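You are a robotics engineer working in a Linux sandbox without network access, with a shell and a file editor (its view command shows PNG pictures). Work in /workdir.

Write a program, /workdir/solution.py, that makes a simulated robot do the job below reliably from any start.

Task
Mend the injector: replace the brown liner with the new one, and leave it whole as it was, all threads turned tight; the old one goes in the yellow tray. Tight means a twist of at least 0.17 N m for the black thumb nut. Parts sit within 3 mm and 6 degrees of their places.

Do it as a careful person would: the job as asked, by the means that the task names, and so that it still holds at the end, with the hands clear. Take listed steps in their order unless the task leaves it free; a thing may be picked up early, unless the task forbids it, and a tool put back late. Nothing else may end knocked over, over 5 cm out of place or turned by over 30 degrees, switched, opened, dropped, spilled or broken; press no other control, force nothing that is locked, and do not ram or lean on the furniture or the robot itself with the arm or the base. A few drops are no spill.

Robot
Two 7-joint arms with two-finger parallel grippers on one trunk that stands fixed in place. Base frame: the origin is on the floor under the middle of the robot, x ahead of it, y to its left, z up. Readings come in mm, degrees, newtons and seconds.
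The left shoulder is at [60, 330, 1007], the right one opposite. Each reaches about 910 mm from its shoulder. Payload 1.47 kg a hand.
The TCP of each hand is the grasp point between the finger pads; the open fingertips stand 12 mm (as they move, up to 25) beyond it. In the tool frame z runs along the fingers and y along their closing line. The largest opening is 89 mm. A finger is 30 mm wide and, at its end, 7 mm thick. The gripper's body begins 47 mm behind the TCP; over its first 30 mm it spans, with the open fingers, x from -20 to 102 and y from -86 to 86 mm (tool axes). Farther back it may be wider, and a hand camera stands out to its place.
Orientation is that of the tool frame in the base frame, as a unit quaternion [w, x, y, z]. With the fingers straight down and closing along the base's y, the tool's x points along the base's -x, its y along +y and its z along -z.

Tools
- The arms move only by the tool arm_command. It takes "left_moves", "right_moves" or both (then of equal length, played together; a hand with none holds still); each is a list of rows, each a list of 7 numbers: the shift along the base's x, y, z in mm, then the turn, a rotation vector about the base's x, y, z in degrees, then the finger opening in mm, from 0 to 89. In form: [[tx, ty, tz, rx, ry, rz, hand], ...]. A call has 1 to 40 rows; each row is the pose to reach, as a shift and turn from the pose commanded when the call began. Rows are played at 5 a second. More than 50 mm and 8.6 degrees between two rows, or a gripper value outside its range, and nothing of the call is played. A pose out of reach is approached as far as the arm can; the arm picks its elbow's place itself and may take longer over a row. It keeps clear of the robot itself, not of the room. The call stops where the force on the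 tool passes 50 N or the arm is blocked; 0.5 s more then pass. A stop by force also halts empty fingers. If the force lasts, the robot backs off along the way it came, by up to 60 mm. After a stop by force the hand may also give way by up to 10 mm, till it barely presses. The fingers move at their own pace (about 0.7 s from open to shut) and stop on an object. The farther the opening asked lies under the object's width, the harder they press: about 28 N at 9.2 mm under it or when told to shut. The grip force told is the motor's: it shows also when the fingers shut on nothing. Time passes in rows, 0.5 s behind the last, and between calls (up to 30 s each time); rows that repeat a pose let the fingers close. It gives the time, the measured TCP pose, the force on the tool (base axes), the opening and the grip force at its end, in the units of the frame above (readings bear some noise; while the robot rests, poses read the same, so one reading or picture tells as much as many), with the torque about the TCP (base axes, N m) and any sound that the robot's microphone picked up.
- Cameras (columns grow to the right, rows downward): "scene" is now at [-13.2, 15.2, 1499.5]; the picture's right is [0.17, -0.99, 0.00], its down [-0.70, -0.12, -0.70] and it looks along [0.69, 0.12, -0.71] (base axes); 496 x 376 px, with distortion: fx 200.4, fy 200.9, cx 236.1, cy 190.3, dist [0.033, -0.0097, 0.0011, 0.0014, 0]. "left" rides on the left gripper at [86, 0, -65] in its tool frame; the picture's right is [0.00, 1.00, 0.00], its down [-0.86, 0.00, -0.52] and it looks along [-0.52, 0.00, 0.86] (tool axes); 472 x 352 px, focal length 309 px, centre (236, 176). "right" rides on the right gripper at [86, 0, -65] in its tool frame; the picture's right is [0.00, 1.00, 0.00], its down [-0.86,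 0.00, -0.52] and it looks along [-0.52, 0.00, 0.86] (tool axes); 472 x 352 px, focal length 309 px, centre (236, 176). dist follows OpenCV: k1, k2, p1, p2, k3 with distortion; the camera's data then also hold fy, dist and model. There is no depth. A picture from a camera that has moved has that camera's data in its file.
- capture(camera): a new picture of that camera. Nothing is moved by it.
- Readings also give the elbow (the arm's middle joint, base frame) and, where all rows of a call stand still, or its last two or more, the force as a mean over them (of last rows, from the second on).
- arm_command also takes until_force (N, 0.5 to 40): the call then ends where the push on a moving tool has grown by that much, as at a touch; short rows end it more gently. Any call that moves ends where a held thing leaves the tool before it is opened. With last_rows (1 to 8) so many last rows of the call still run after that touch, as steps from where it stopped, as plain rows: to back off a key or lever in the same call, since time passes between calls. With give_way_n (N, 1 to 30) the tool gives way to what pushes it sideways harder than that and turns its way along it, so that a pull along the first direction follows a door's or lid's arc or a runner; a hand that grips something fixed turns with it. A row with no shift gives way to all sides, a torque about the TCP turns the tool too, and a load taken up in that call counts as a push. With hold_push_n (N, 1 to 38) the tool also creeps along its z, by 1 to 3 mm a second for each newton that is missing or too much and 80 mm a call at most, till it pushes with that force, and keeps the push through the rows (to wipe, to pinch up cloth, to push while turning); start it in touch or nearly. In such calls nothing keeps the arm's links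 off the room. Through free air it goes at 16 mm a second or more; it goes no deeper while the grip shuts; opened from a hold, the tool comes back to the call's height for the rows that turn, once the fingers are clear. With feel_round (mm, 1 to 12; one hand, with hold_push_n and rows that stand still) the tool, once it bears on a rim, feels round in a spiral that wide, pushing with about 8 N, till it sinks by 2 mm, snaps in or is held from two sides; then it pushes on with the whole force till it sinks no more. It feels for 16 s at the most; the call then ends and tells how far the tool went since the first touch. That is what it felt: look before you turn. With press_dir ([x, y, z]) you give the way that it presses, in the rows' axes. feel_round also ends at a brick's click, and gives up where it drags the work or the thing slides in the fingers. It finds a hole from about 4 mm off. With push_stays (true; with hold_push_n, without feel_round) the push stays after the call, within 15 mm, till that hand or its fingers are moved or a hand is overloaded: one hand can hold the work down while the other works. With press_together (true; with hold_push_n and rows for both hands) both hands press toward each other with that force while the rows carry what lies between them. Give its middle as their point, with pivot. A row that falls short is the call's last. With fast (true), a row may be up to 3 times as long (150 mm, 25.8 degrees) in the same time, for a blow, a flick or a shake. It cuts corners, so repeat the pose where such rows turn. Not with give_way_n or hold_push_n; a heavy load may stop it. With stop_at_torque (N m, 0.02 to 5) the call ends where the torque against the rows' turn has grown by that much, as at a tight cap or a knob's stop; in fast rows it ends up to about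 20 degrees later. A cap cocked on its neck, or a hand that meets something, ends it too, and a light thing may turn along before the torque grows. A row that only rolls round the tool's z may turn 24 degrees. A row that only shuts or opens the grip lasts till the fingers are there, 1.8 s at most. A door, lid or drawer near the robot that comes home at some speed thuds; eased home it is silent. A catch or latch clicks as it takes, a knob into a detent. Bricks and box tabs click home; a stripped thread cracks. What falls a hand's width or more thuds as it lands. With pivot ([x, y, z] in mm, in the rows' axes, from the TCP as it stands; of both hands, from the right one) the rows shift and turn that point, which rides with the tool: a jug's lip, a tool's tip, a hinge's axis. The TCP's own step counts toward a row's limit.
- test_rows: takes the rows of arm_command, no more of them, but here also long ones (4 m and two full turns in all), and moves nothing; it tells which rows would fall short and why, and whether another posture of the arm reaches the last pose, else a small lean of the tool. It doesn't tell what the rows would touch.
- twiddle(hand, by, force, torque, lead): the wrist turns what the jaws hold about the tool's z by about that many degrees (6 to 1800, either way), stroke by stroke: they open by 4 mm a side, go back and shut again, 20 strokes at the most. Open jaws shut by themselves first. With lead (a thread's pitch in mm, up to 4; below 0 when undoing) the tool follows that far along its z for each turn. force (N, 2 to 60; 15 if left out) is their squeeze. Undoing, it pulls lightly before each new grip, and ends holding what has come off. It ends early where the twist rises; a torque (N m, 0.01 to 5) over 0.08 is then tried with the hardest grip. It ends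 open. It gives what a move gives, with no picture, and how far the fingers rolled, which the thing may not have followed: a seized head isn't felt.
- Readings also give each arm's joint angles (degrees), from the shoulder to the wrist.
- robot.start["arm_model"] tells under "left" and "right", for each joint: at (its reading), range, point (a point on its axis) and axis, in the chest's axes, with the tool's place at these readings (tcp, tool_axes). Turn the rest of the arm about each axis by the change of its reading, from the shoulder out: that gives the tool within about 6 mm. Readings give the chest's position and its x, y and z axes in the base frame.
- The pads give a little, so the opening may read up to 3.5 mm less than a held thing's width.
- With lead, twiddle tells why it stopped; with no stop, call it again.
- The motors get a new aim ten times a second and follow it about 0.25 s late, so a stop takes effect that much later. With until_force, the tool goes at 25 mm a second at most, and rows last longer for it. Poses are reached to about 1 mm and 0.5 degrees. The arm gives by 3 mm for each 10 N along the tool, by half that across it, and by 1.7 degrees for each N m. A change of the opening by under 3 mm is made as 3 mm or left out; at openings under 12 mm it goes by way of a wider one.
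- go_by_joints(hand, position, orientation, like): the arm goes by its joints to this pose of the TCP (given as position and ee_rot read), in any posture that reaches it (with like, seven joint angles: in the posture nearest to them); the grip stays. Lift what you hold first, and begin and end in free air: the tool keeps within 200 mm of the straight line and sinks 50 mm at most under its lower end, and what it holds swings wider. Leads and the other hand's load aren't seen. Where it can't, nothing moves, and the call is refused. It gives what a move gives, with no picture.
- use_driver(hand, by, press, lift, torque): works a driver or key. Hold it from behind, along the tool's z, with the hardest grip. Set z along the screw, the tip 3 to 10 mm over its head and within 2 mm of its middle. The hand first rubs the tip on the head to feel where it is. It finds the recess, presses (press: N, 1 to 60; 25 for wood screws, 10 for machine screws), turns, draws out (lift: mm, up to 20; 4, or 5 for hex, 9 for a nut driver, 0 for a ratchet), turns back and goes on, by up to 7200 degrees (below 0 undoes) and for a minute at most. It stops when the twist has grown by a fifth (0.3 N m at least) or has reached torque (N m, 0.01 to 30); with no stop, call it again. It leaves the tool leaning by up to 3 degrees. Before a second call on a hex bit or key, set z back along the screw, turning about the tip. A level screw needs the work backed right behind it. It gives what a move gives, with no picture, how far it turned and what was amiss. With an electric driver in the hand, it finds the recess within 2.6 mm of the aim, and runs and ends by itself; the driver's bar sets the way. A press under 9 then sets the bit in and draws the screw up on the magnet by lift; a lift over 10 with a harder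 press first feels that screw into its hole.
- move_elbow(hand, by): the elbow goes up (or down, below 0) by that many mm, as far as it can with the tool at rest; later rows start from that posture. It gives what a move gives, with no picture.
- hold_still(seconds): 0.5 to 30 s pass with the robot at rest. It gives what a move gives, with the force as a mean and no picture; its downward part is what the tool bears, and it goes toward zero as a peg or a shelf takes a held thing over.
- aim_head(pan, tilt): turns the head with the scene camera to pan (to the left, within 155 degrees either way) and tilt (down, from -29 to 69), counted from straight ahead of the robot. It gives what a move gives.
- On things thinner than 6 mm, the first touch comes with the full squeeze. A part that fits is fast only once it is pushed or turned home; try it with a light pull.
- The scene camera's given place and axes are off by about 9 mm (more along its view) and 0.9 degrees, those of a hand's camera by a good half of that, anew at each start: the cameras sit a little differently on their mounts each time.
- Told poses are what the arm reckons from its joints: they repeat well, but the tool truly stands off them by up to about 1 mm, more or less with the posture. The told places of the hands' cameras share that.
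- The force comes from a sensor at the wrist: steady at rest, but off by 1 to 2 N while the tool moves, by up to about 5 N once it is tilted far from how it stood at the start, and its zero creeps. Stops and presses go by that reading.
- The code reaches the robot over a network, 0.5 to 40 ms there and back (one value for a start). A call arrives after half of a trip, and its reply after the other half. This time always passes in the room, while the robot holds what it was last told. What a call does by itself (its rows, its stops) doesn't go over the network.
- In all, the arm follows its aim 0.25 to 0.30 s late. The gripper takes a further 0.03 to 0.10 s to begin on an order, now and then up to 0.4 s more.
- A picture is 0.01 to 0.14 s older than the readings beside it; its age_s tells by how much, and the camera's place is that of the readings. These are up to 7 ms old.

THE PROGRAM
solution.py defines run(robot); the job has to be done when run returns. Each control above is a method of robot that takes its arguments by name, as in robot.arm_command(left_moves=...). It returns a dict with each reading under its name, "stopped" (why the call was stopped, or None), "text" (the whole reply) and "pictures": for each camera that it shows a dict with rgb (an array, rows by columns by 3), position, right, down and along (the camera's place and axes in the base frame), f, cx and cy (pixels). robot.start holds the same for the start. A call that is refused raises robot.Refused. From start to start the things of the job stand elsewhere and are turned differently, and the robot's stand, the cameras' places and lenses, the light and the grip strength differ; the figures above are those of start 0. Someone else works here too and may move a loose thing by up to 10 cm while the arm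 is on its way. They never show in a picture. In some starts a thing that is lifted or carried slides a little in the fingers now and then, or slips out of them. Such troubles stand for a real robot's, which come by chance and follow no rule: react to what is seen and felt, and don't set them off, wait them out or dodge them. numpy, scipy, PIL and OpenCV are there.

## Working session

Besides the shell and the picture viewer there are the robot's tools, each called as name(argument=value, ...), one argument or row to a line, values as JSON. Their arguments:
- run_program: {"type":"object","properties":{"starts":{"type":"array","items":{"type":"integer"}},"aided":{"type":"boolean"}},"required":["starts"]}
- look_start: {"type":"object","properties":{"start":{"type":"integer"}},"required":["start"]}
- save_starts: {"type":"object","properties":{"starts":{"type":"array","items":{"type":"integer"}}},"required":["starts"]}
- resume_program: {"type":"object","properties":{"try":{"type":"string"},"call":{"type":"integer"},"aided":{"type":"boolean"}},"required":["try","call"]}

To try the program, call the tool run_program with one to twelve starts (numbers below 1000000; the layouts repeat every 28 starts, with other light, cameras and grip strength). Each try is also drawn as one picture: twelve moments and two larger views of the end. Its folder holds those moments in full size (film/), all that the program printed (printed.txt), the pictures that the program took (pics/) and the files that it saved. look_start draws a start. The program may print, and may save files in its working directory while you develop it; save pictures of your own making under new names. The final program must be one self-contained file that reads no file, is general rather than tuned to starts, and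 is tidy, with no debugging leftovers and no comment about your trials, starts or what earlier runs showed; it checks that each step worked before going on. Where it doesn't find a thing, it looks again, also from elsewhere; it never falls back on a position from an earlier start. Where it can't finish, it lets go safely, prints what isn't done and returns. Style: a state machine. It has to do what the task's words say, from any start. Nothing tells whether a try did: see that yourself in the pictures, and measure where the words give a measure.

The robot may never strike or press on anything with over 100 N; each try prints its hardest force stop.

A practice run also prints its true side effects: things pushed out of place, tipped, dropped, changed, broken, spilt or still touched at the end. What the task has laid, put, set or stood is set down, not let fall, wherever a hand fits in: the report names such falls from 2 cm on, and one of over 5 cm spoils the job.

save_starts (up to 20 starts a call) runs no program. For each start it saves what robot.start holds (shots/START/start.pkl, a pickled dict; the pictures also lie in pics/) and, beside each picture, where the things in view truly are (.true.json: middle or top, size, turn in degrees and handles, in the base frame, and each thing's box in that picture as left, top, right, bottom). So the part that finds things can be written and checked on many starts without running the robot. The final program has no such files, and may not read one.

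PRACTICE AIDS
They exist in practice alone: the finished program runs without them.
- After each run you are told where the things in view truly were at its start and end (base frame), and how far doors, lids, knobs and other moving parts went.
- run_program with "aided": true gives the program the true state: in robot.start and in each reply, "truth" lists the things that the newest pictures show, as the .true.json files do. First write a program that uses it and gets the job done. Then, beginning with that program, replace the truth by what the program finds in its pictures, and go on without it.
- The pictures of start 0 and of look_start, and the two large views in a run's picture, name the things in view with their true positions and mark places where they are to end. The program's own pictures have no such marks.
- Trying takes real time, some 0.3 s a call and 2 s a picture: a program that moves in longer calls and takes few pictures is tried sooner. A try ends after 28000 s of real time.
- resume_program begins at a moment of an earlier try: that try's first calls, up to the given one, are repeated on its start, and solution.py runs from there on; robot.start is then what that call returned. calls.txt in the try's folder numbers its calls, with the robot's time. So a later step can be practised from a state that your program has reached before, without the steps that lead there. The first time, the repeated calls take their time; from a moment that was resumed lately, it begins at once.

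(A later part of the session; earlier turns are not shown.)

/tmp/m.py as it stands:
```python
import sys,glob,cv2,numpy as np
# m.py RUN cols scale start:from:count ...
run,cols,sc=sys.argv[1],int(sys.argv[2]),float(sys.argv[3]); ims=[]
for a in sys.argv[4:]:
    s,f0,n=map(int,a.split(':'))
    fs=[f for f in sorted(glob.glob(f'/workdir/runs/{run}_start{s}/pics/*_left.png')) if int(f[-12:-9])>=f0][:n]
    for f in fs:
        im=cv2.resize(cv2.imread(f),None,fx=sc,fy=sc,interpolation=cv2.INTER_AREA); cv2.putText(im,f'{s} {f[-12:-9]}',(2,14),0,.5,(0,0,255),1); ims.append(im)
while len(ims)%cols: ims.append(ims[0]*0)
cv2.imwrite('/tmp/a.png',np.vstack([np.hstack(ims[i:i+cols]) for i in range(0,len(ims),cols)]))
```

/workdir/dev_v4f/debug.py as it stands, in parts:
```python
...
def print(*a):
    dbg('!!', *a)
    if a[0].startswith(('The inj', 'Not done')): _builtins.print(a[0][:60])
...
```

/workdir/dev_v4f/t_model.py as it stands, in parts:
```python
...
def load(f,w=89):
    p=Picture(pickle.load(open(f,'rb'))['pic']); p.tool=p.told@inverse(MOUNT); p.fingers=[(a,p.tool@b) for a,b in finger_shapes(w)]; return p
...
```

View /tmp/b149.png

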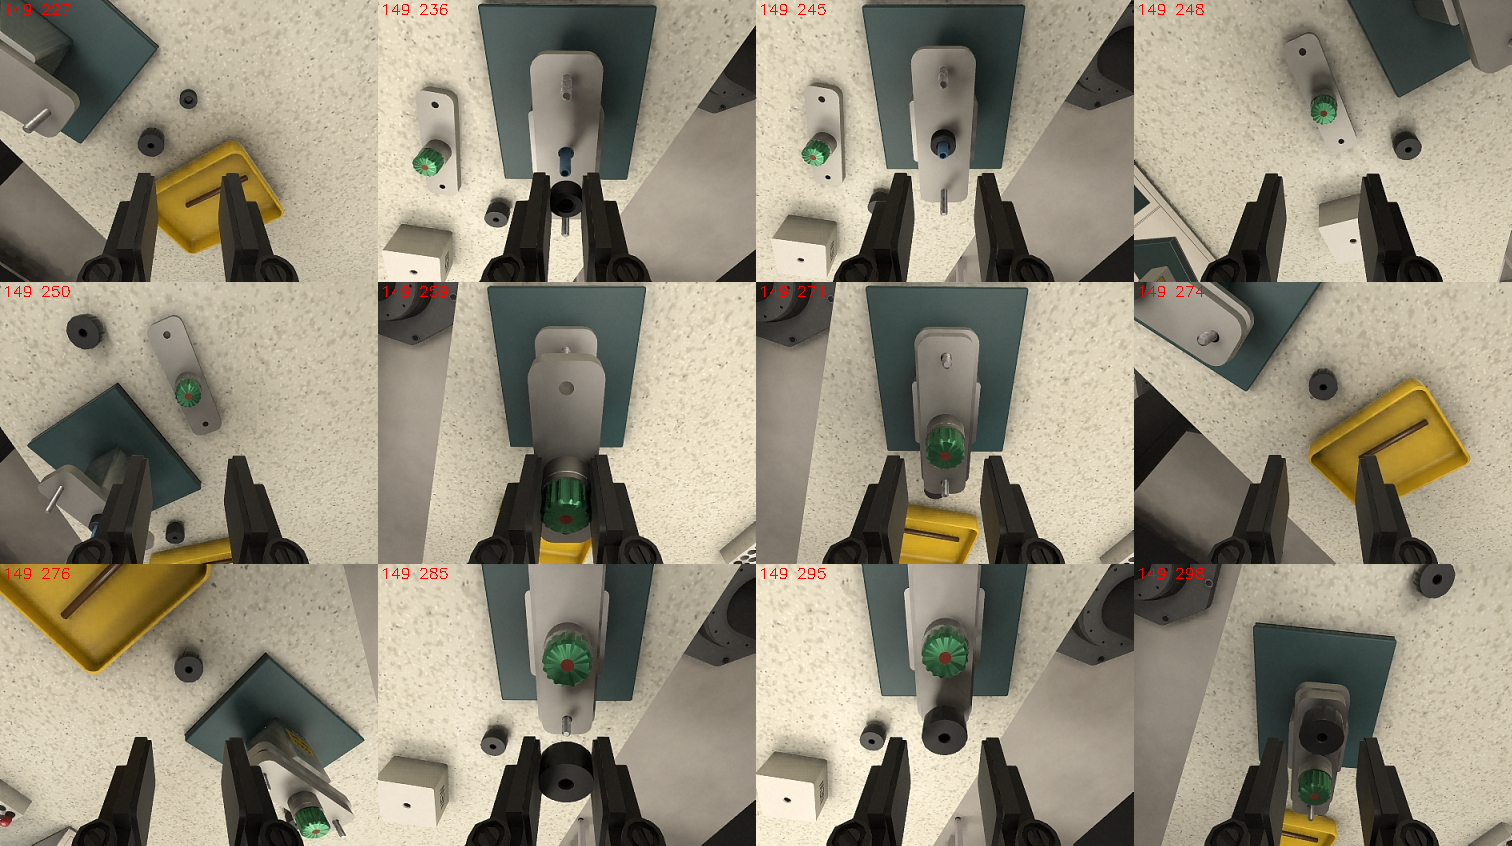

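```bash
cd /workdir; python3 /tmp/m.py 044 5 0.66 144:218:10 147:334:10 148:350:10; cp /tmp/a.png /tmp/miss.png; for s in 144 147 148; do echo == $s; done; sed -n 216,250p runs/044_start144/calls.txt | cut -c1-150
```

```text
== 144
== 147
== 148
216 447.5 s arm_command
217 447.5 s capture
218 448.6 s arm_command
219 449.6 s arm_command
220 454.8 s arm_command
221 456.1 s arm_command
222 457.3 s arm_command
223 458.5 s arm_command
224 459.8 s arm_command
225 461.0 s arm_command
226 461.1 s capture
227 462.3 s arm_command
228 464.3 s arm_command
229 464.3 s capture
230 466.9 s arm_command
231 466.9 s capture
232 469.2 s arm_command
233 474.1 s arm_command
234 477.3 s arm_command
235 478.9 s arm_command
236 480.5 s arm_command
237 482.0 s arm_command
238 485.2 s arm_command
239 485.2 s capture
240 486.6 s arm_command
241 487.6 s arm_command
242 488.5 s arm_command
243 494.4 s arm_command
244 495.7 s arm_command
245 496.9 s arm_command
246 498.3 s arm_command
247 499.2 s arm_command
248 499.3 s capture
249 500.4 s arm_command
250 503.0 s arm_command
```

View /tmp/miss.png

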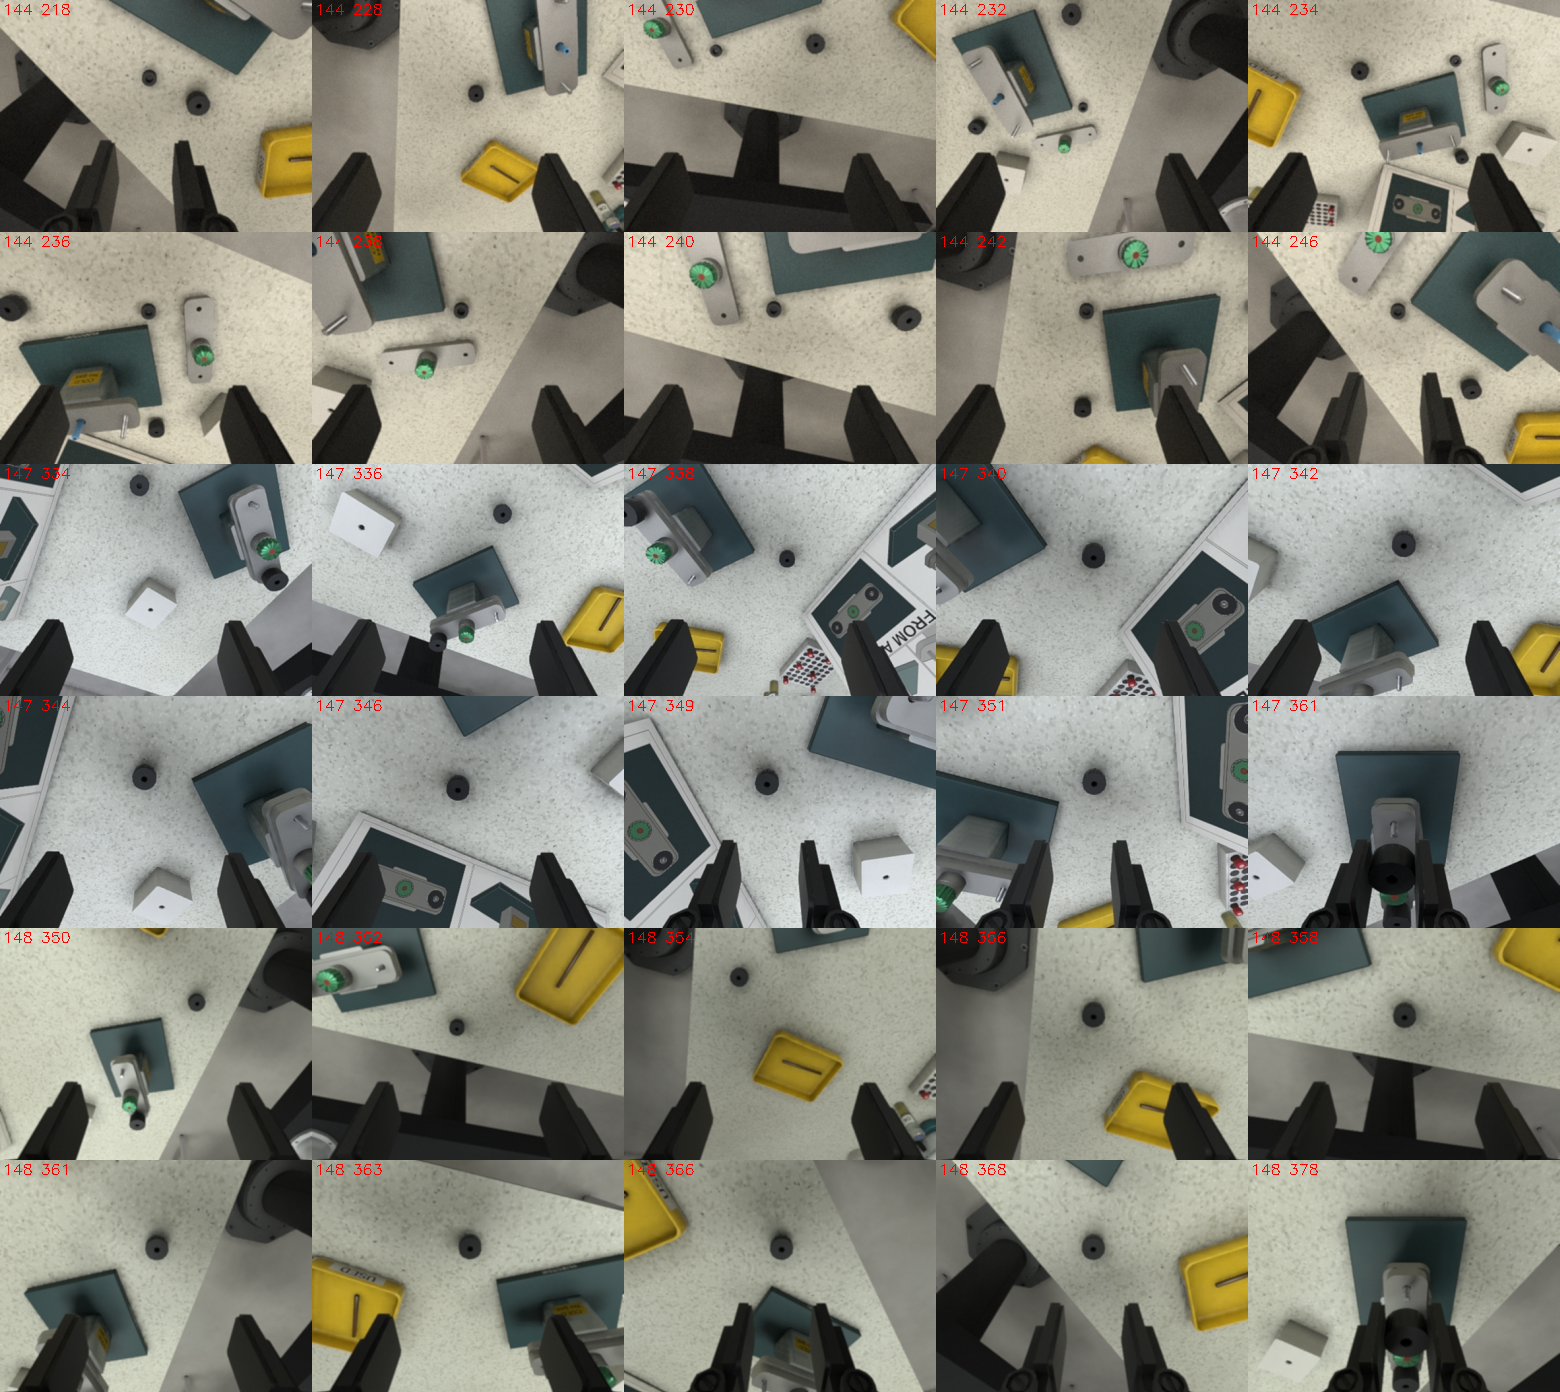

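```bash
cd /workdir; cat > /tmp/mv.py <<'E'
import json,cv2,numpy as np
def spot(s,k):
    f=f'/workdir/runs/044_start{s}/pics/{k:03d}_left.png'; j=json.load(open(f[:-3]+'json')); im=cv2.imread(f)
    m=(im.max(2)<75).astype(np.uint8); n,l,st,c=cv2.connectedComponentsWithStats(m)
    i=min((i for i in range(1,n) if 150<st[i,4]<2500),key=lambda i:np.hypot(c[i,0]-236,c[i,1]-125))
    d=np.array(j['along'])+(c[i,0]-j['cx'])/j['f']*np.array(j['right'])+(c[i,1]-j['cy'])/j['f']*np.array(j['down'])
    p=np.array(j['position']); return (p+d*(762-p[2])/d[2])[:2]
for s,a,b in((144,218,246),(147,319,351),(148,337,368)):
    A,B=spot(s,a),spot(s,b); print(s,A.round(),B.round(),'moved',np.linalg.norm(A-B).round())
E
python3 /tmp/mv.py; python3 /tmp/m.py 044 4 0.7 147:317:4 148:335:4; cp /tmp/a.png /tmp/miss2.png; cmp solution.py final_v5.py && echo same; grep -nE "open\(|pickle|truth|imwrite|dbg" solution.py | head
```

```text
144 [509.  40.] [498. 122.] moved 82.0
147 [683. 137.] [713. 105.] moved 44.0
148 [548.  60.] [490.  62.] moved 58.0
same
```

View /tmp/miss2.png

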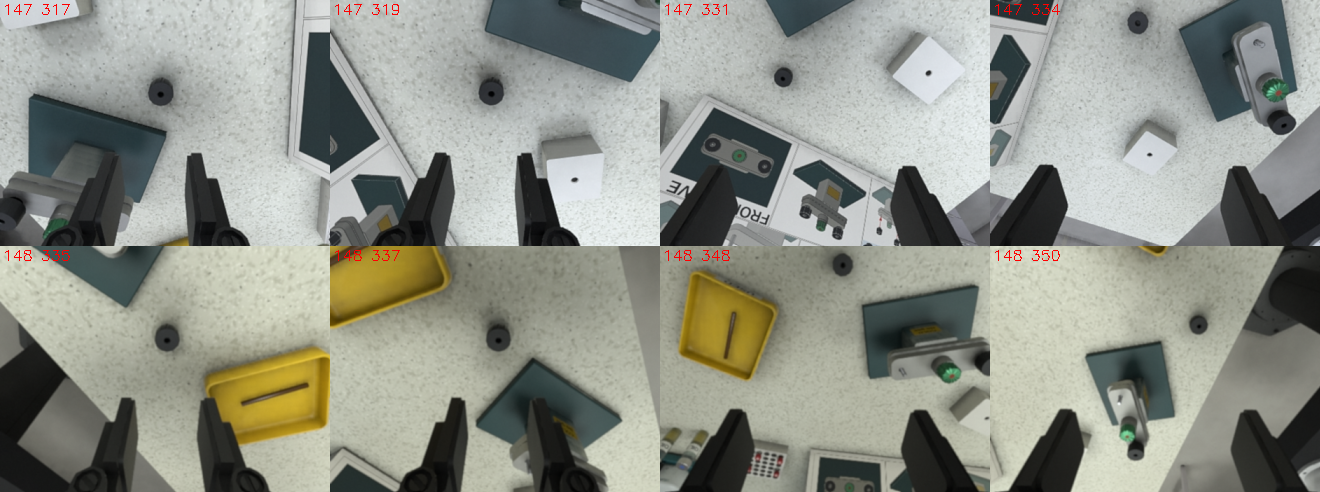

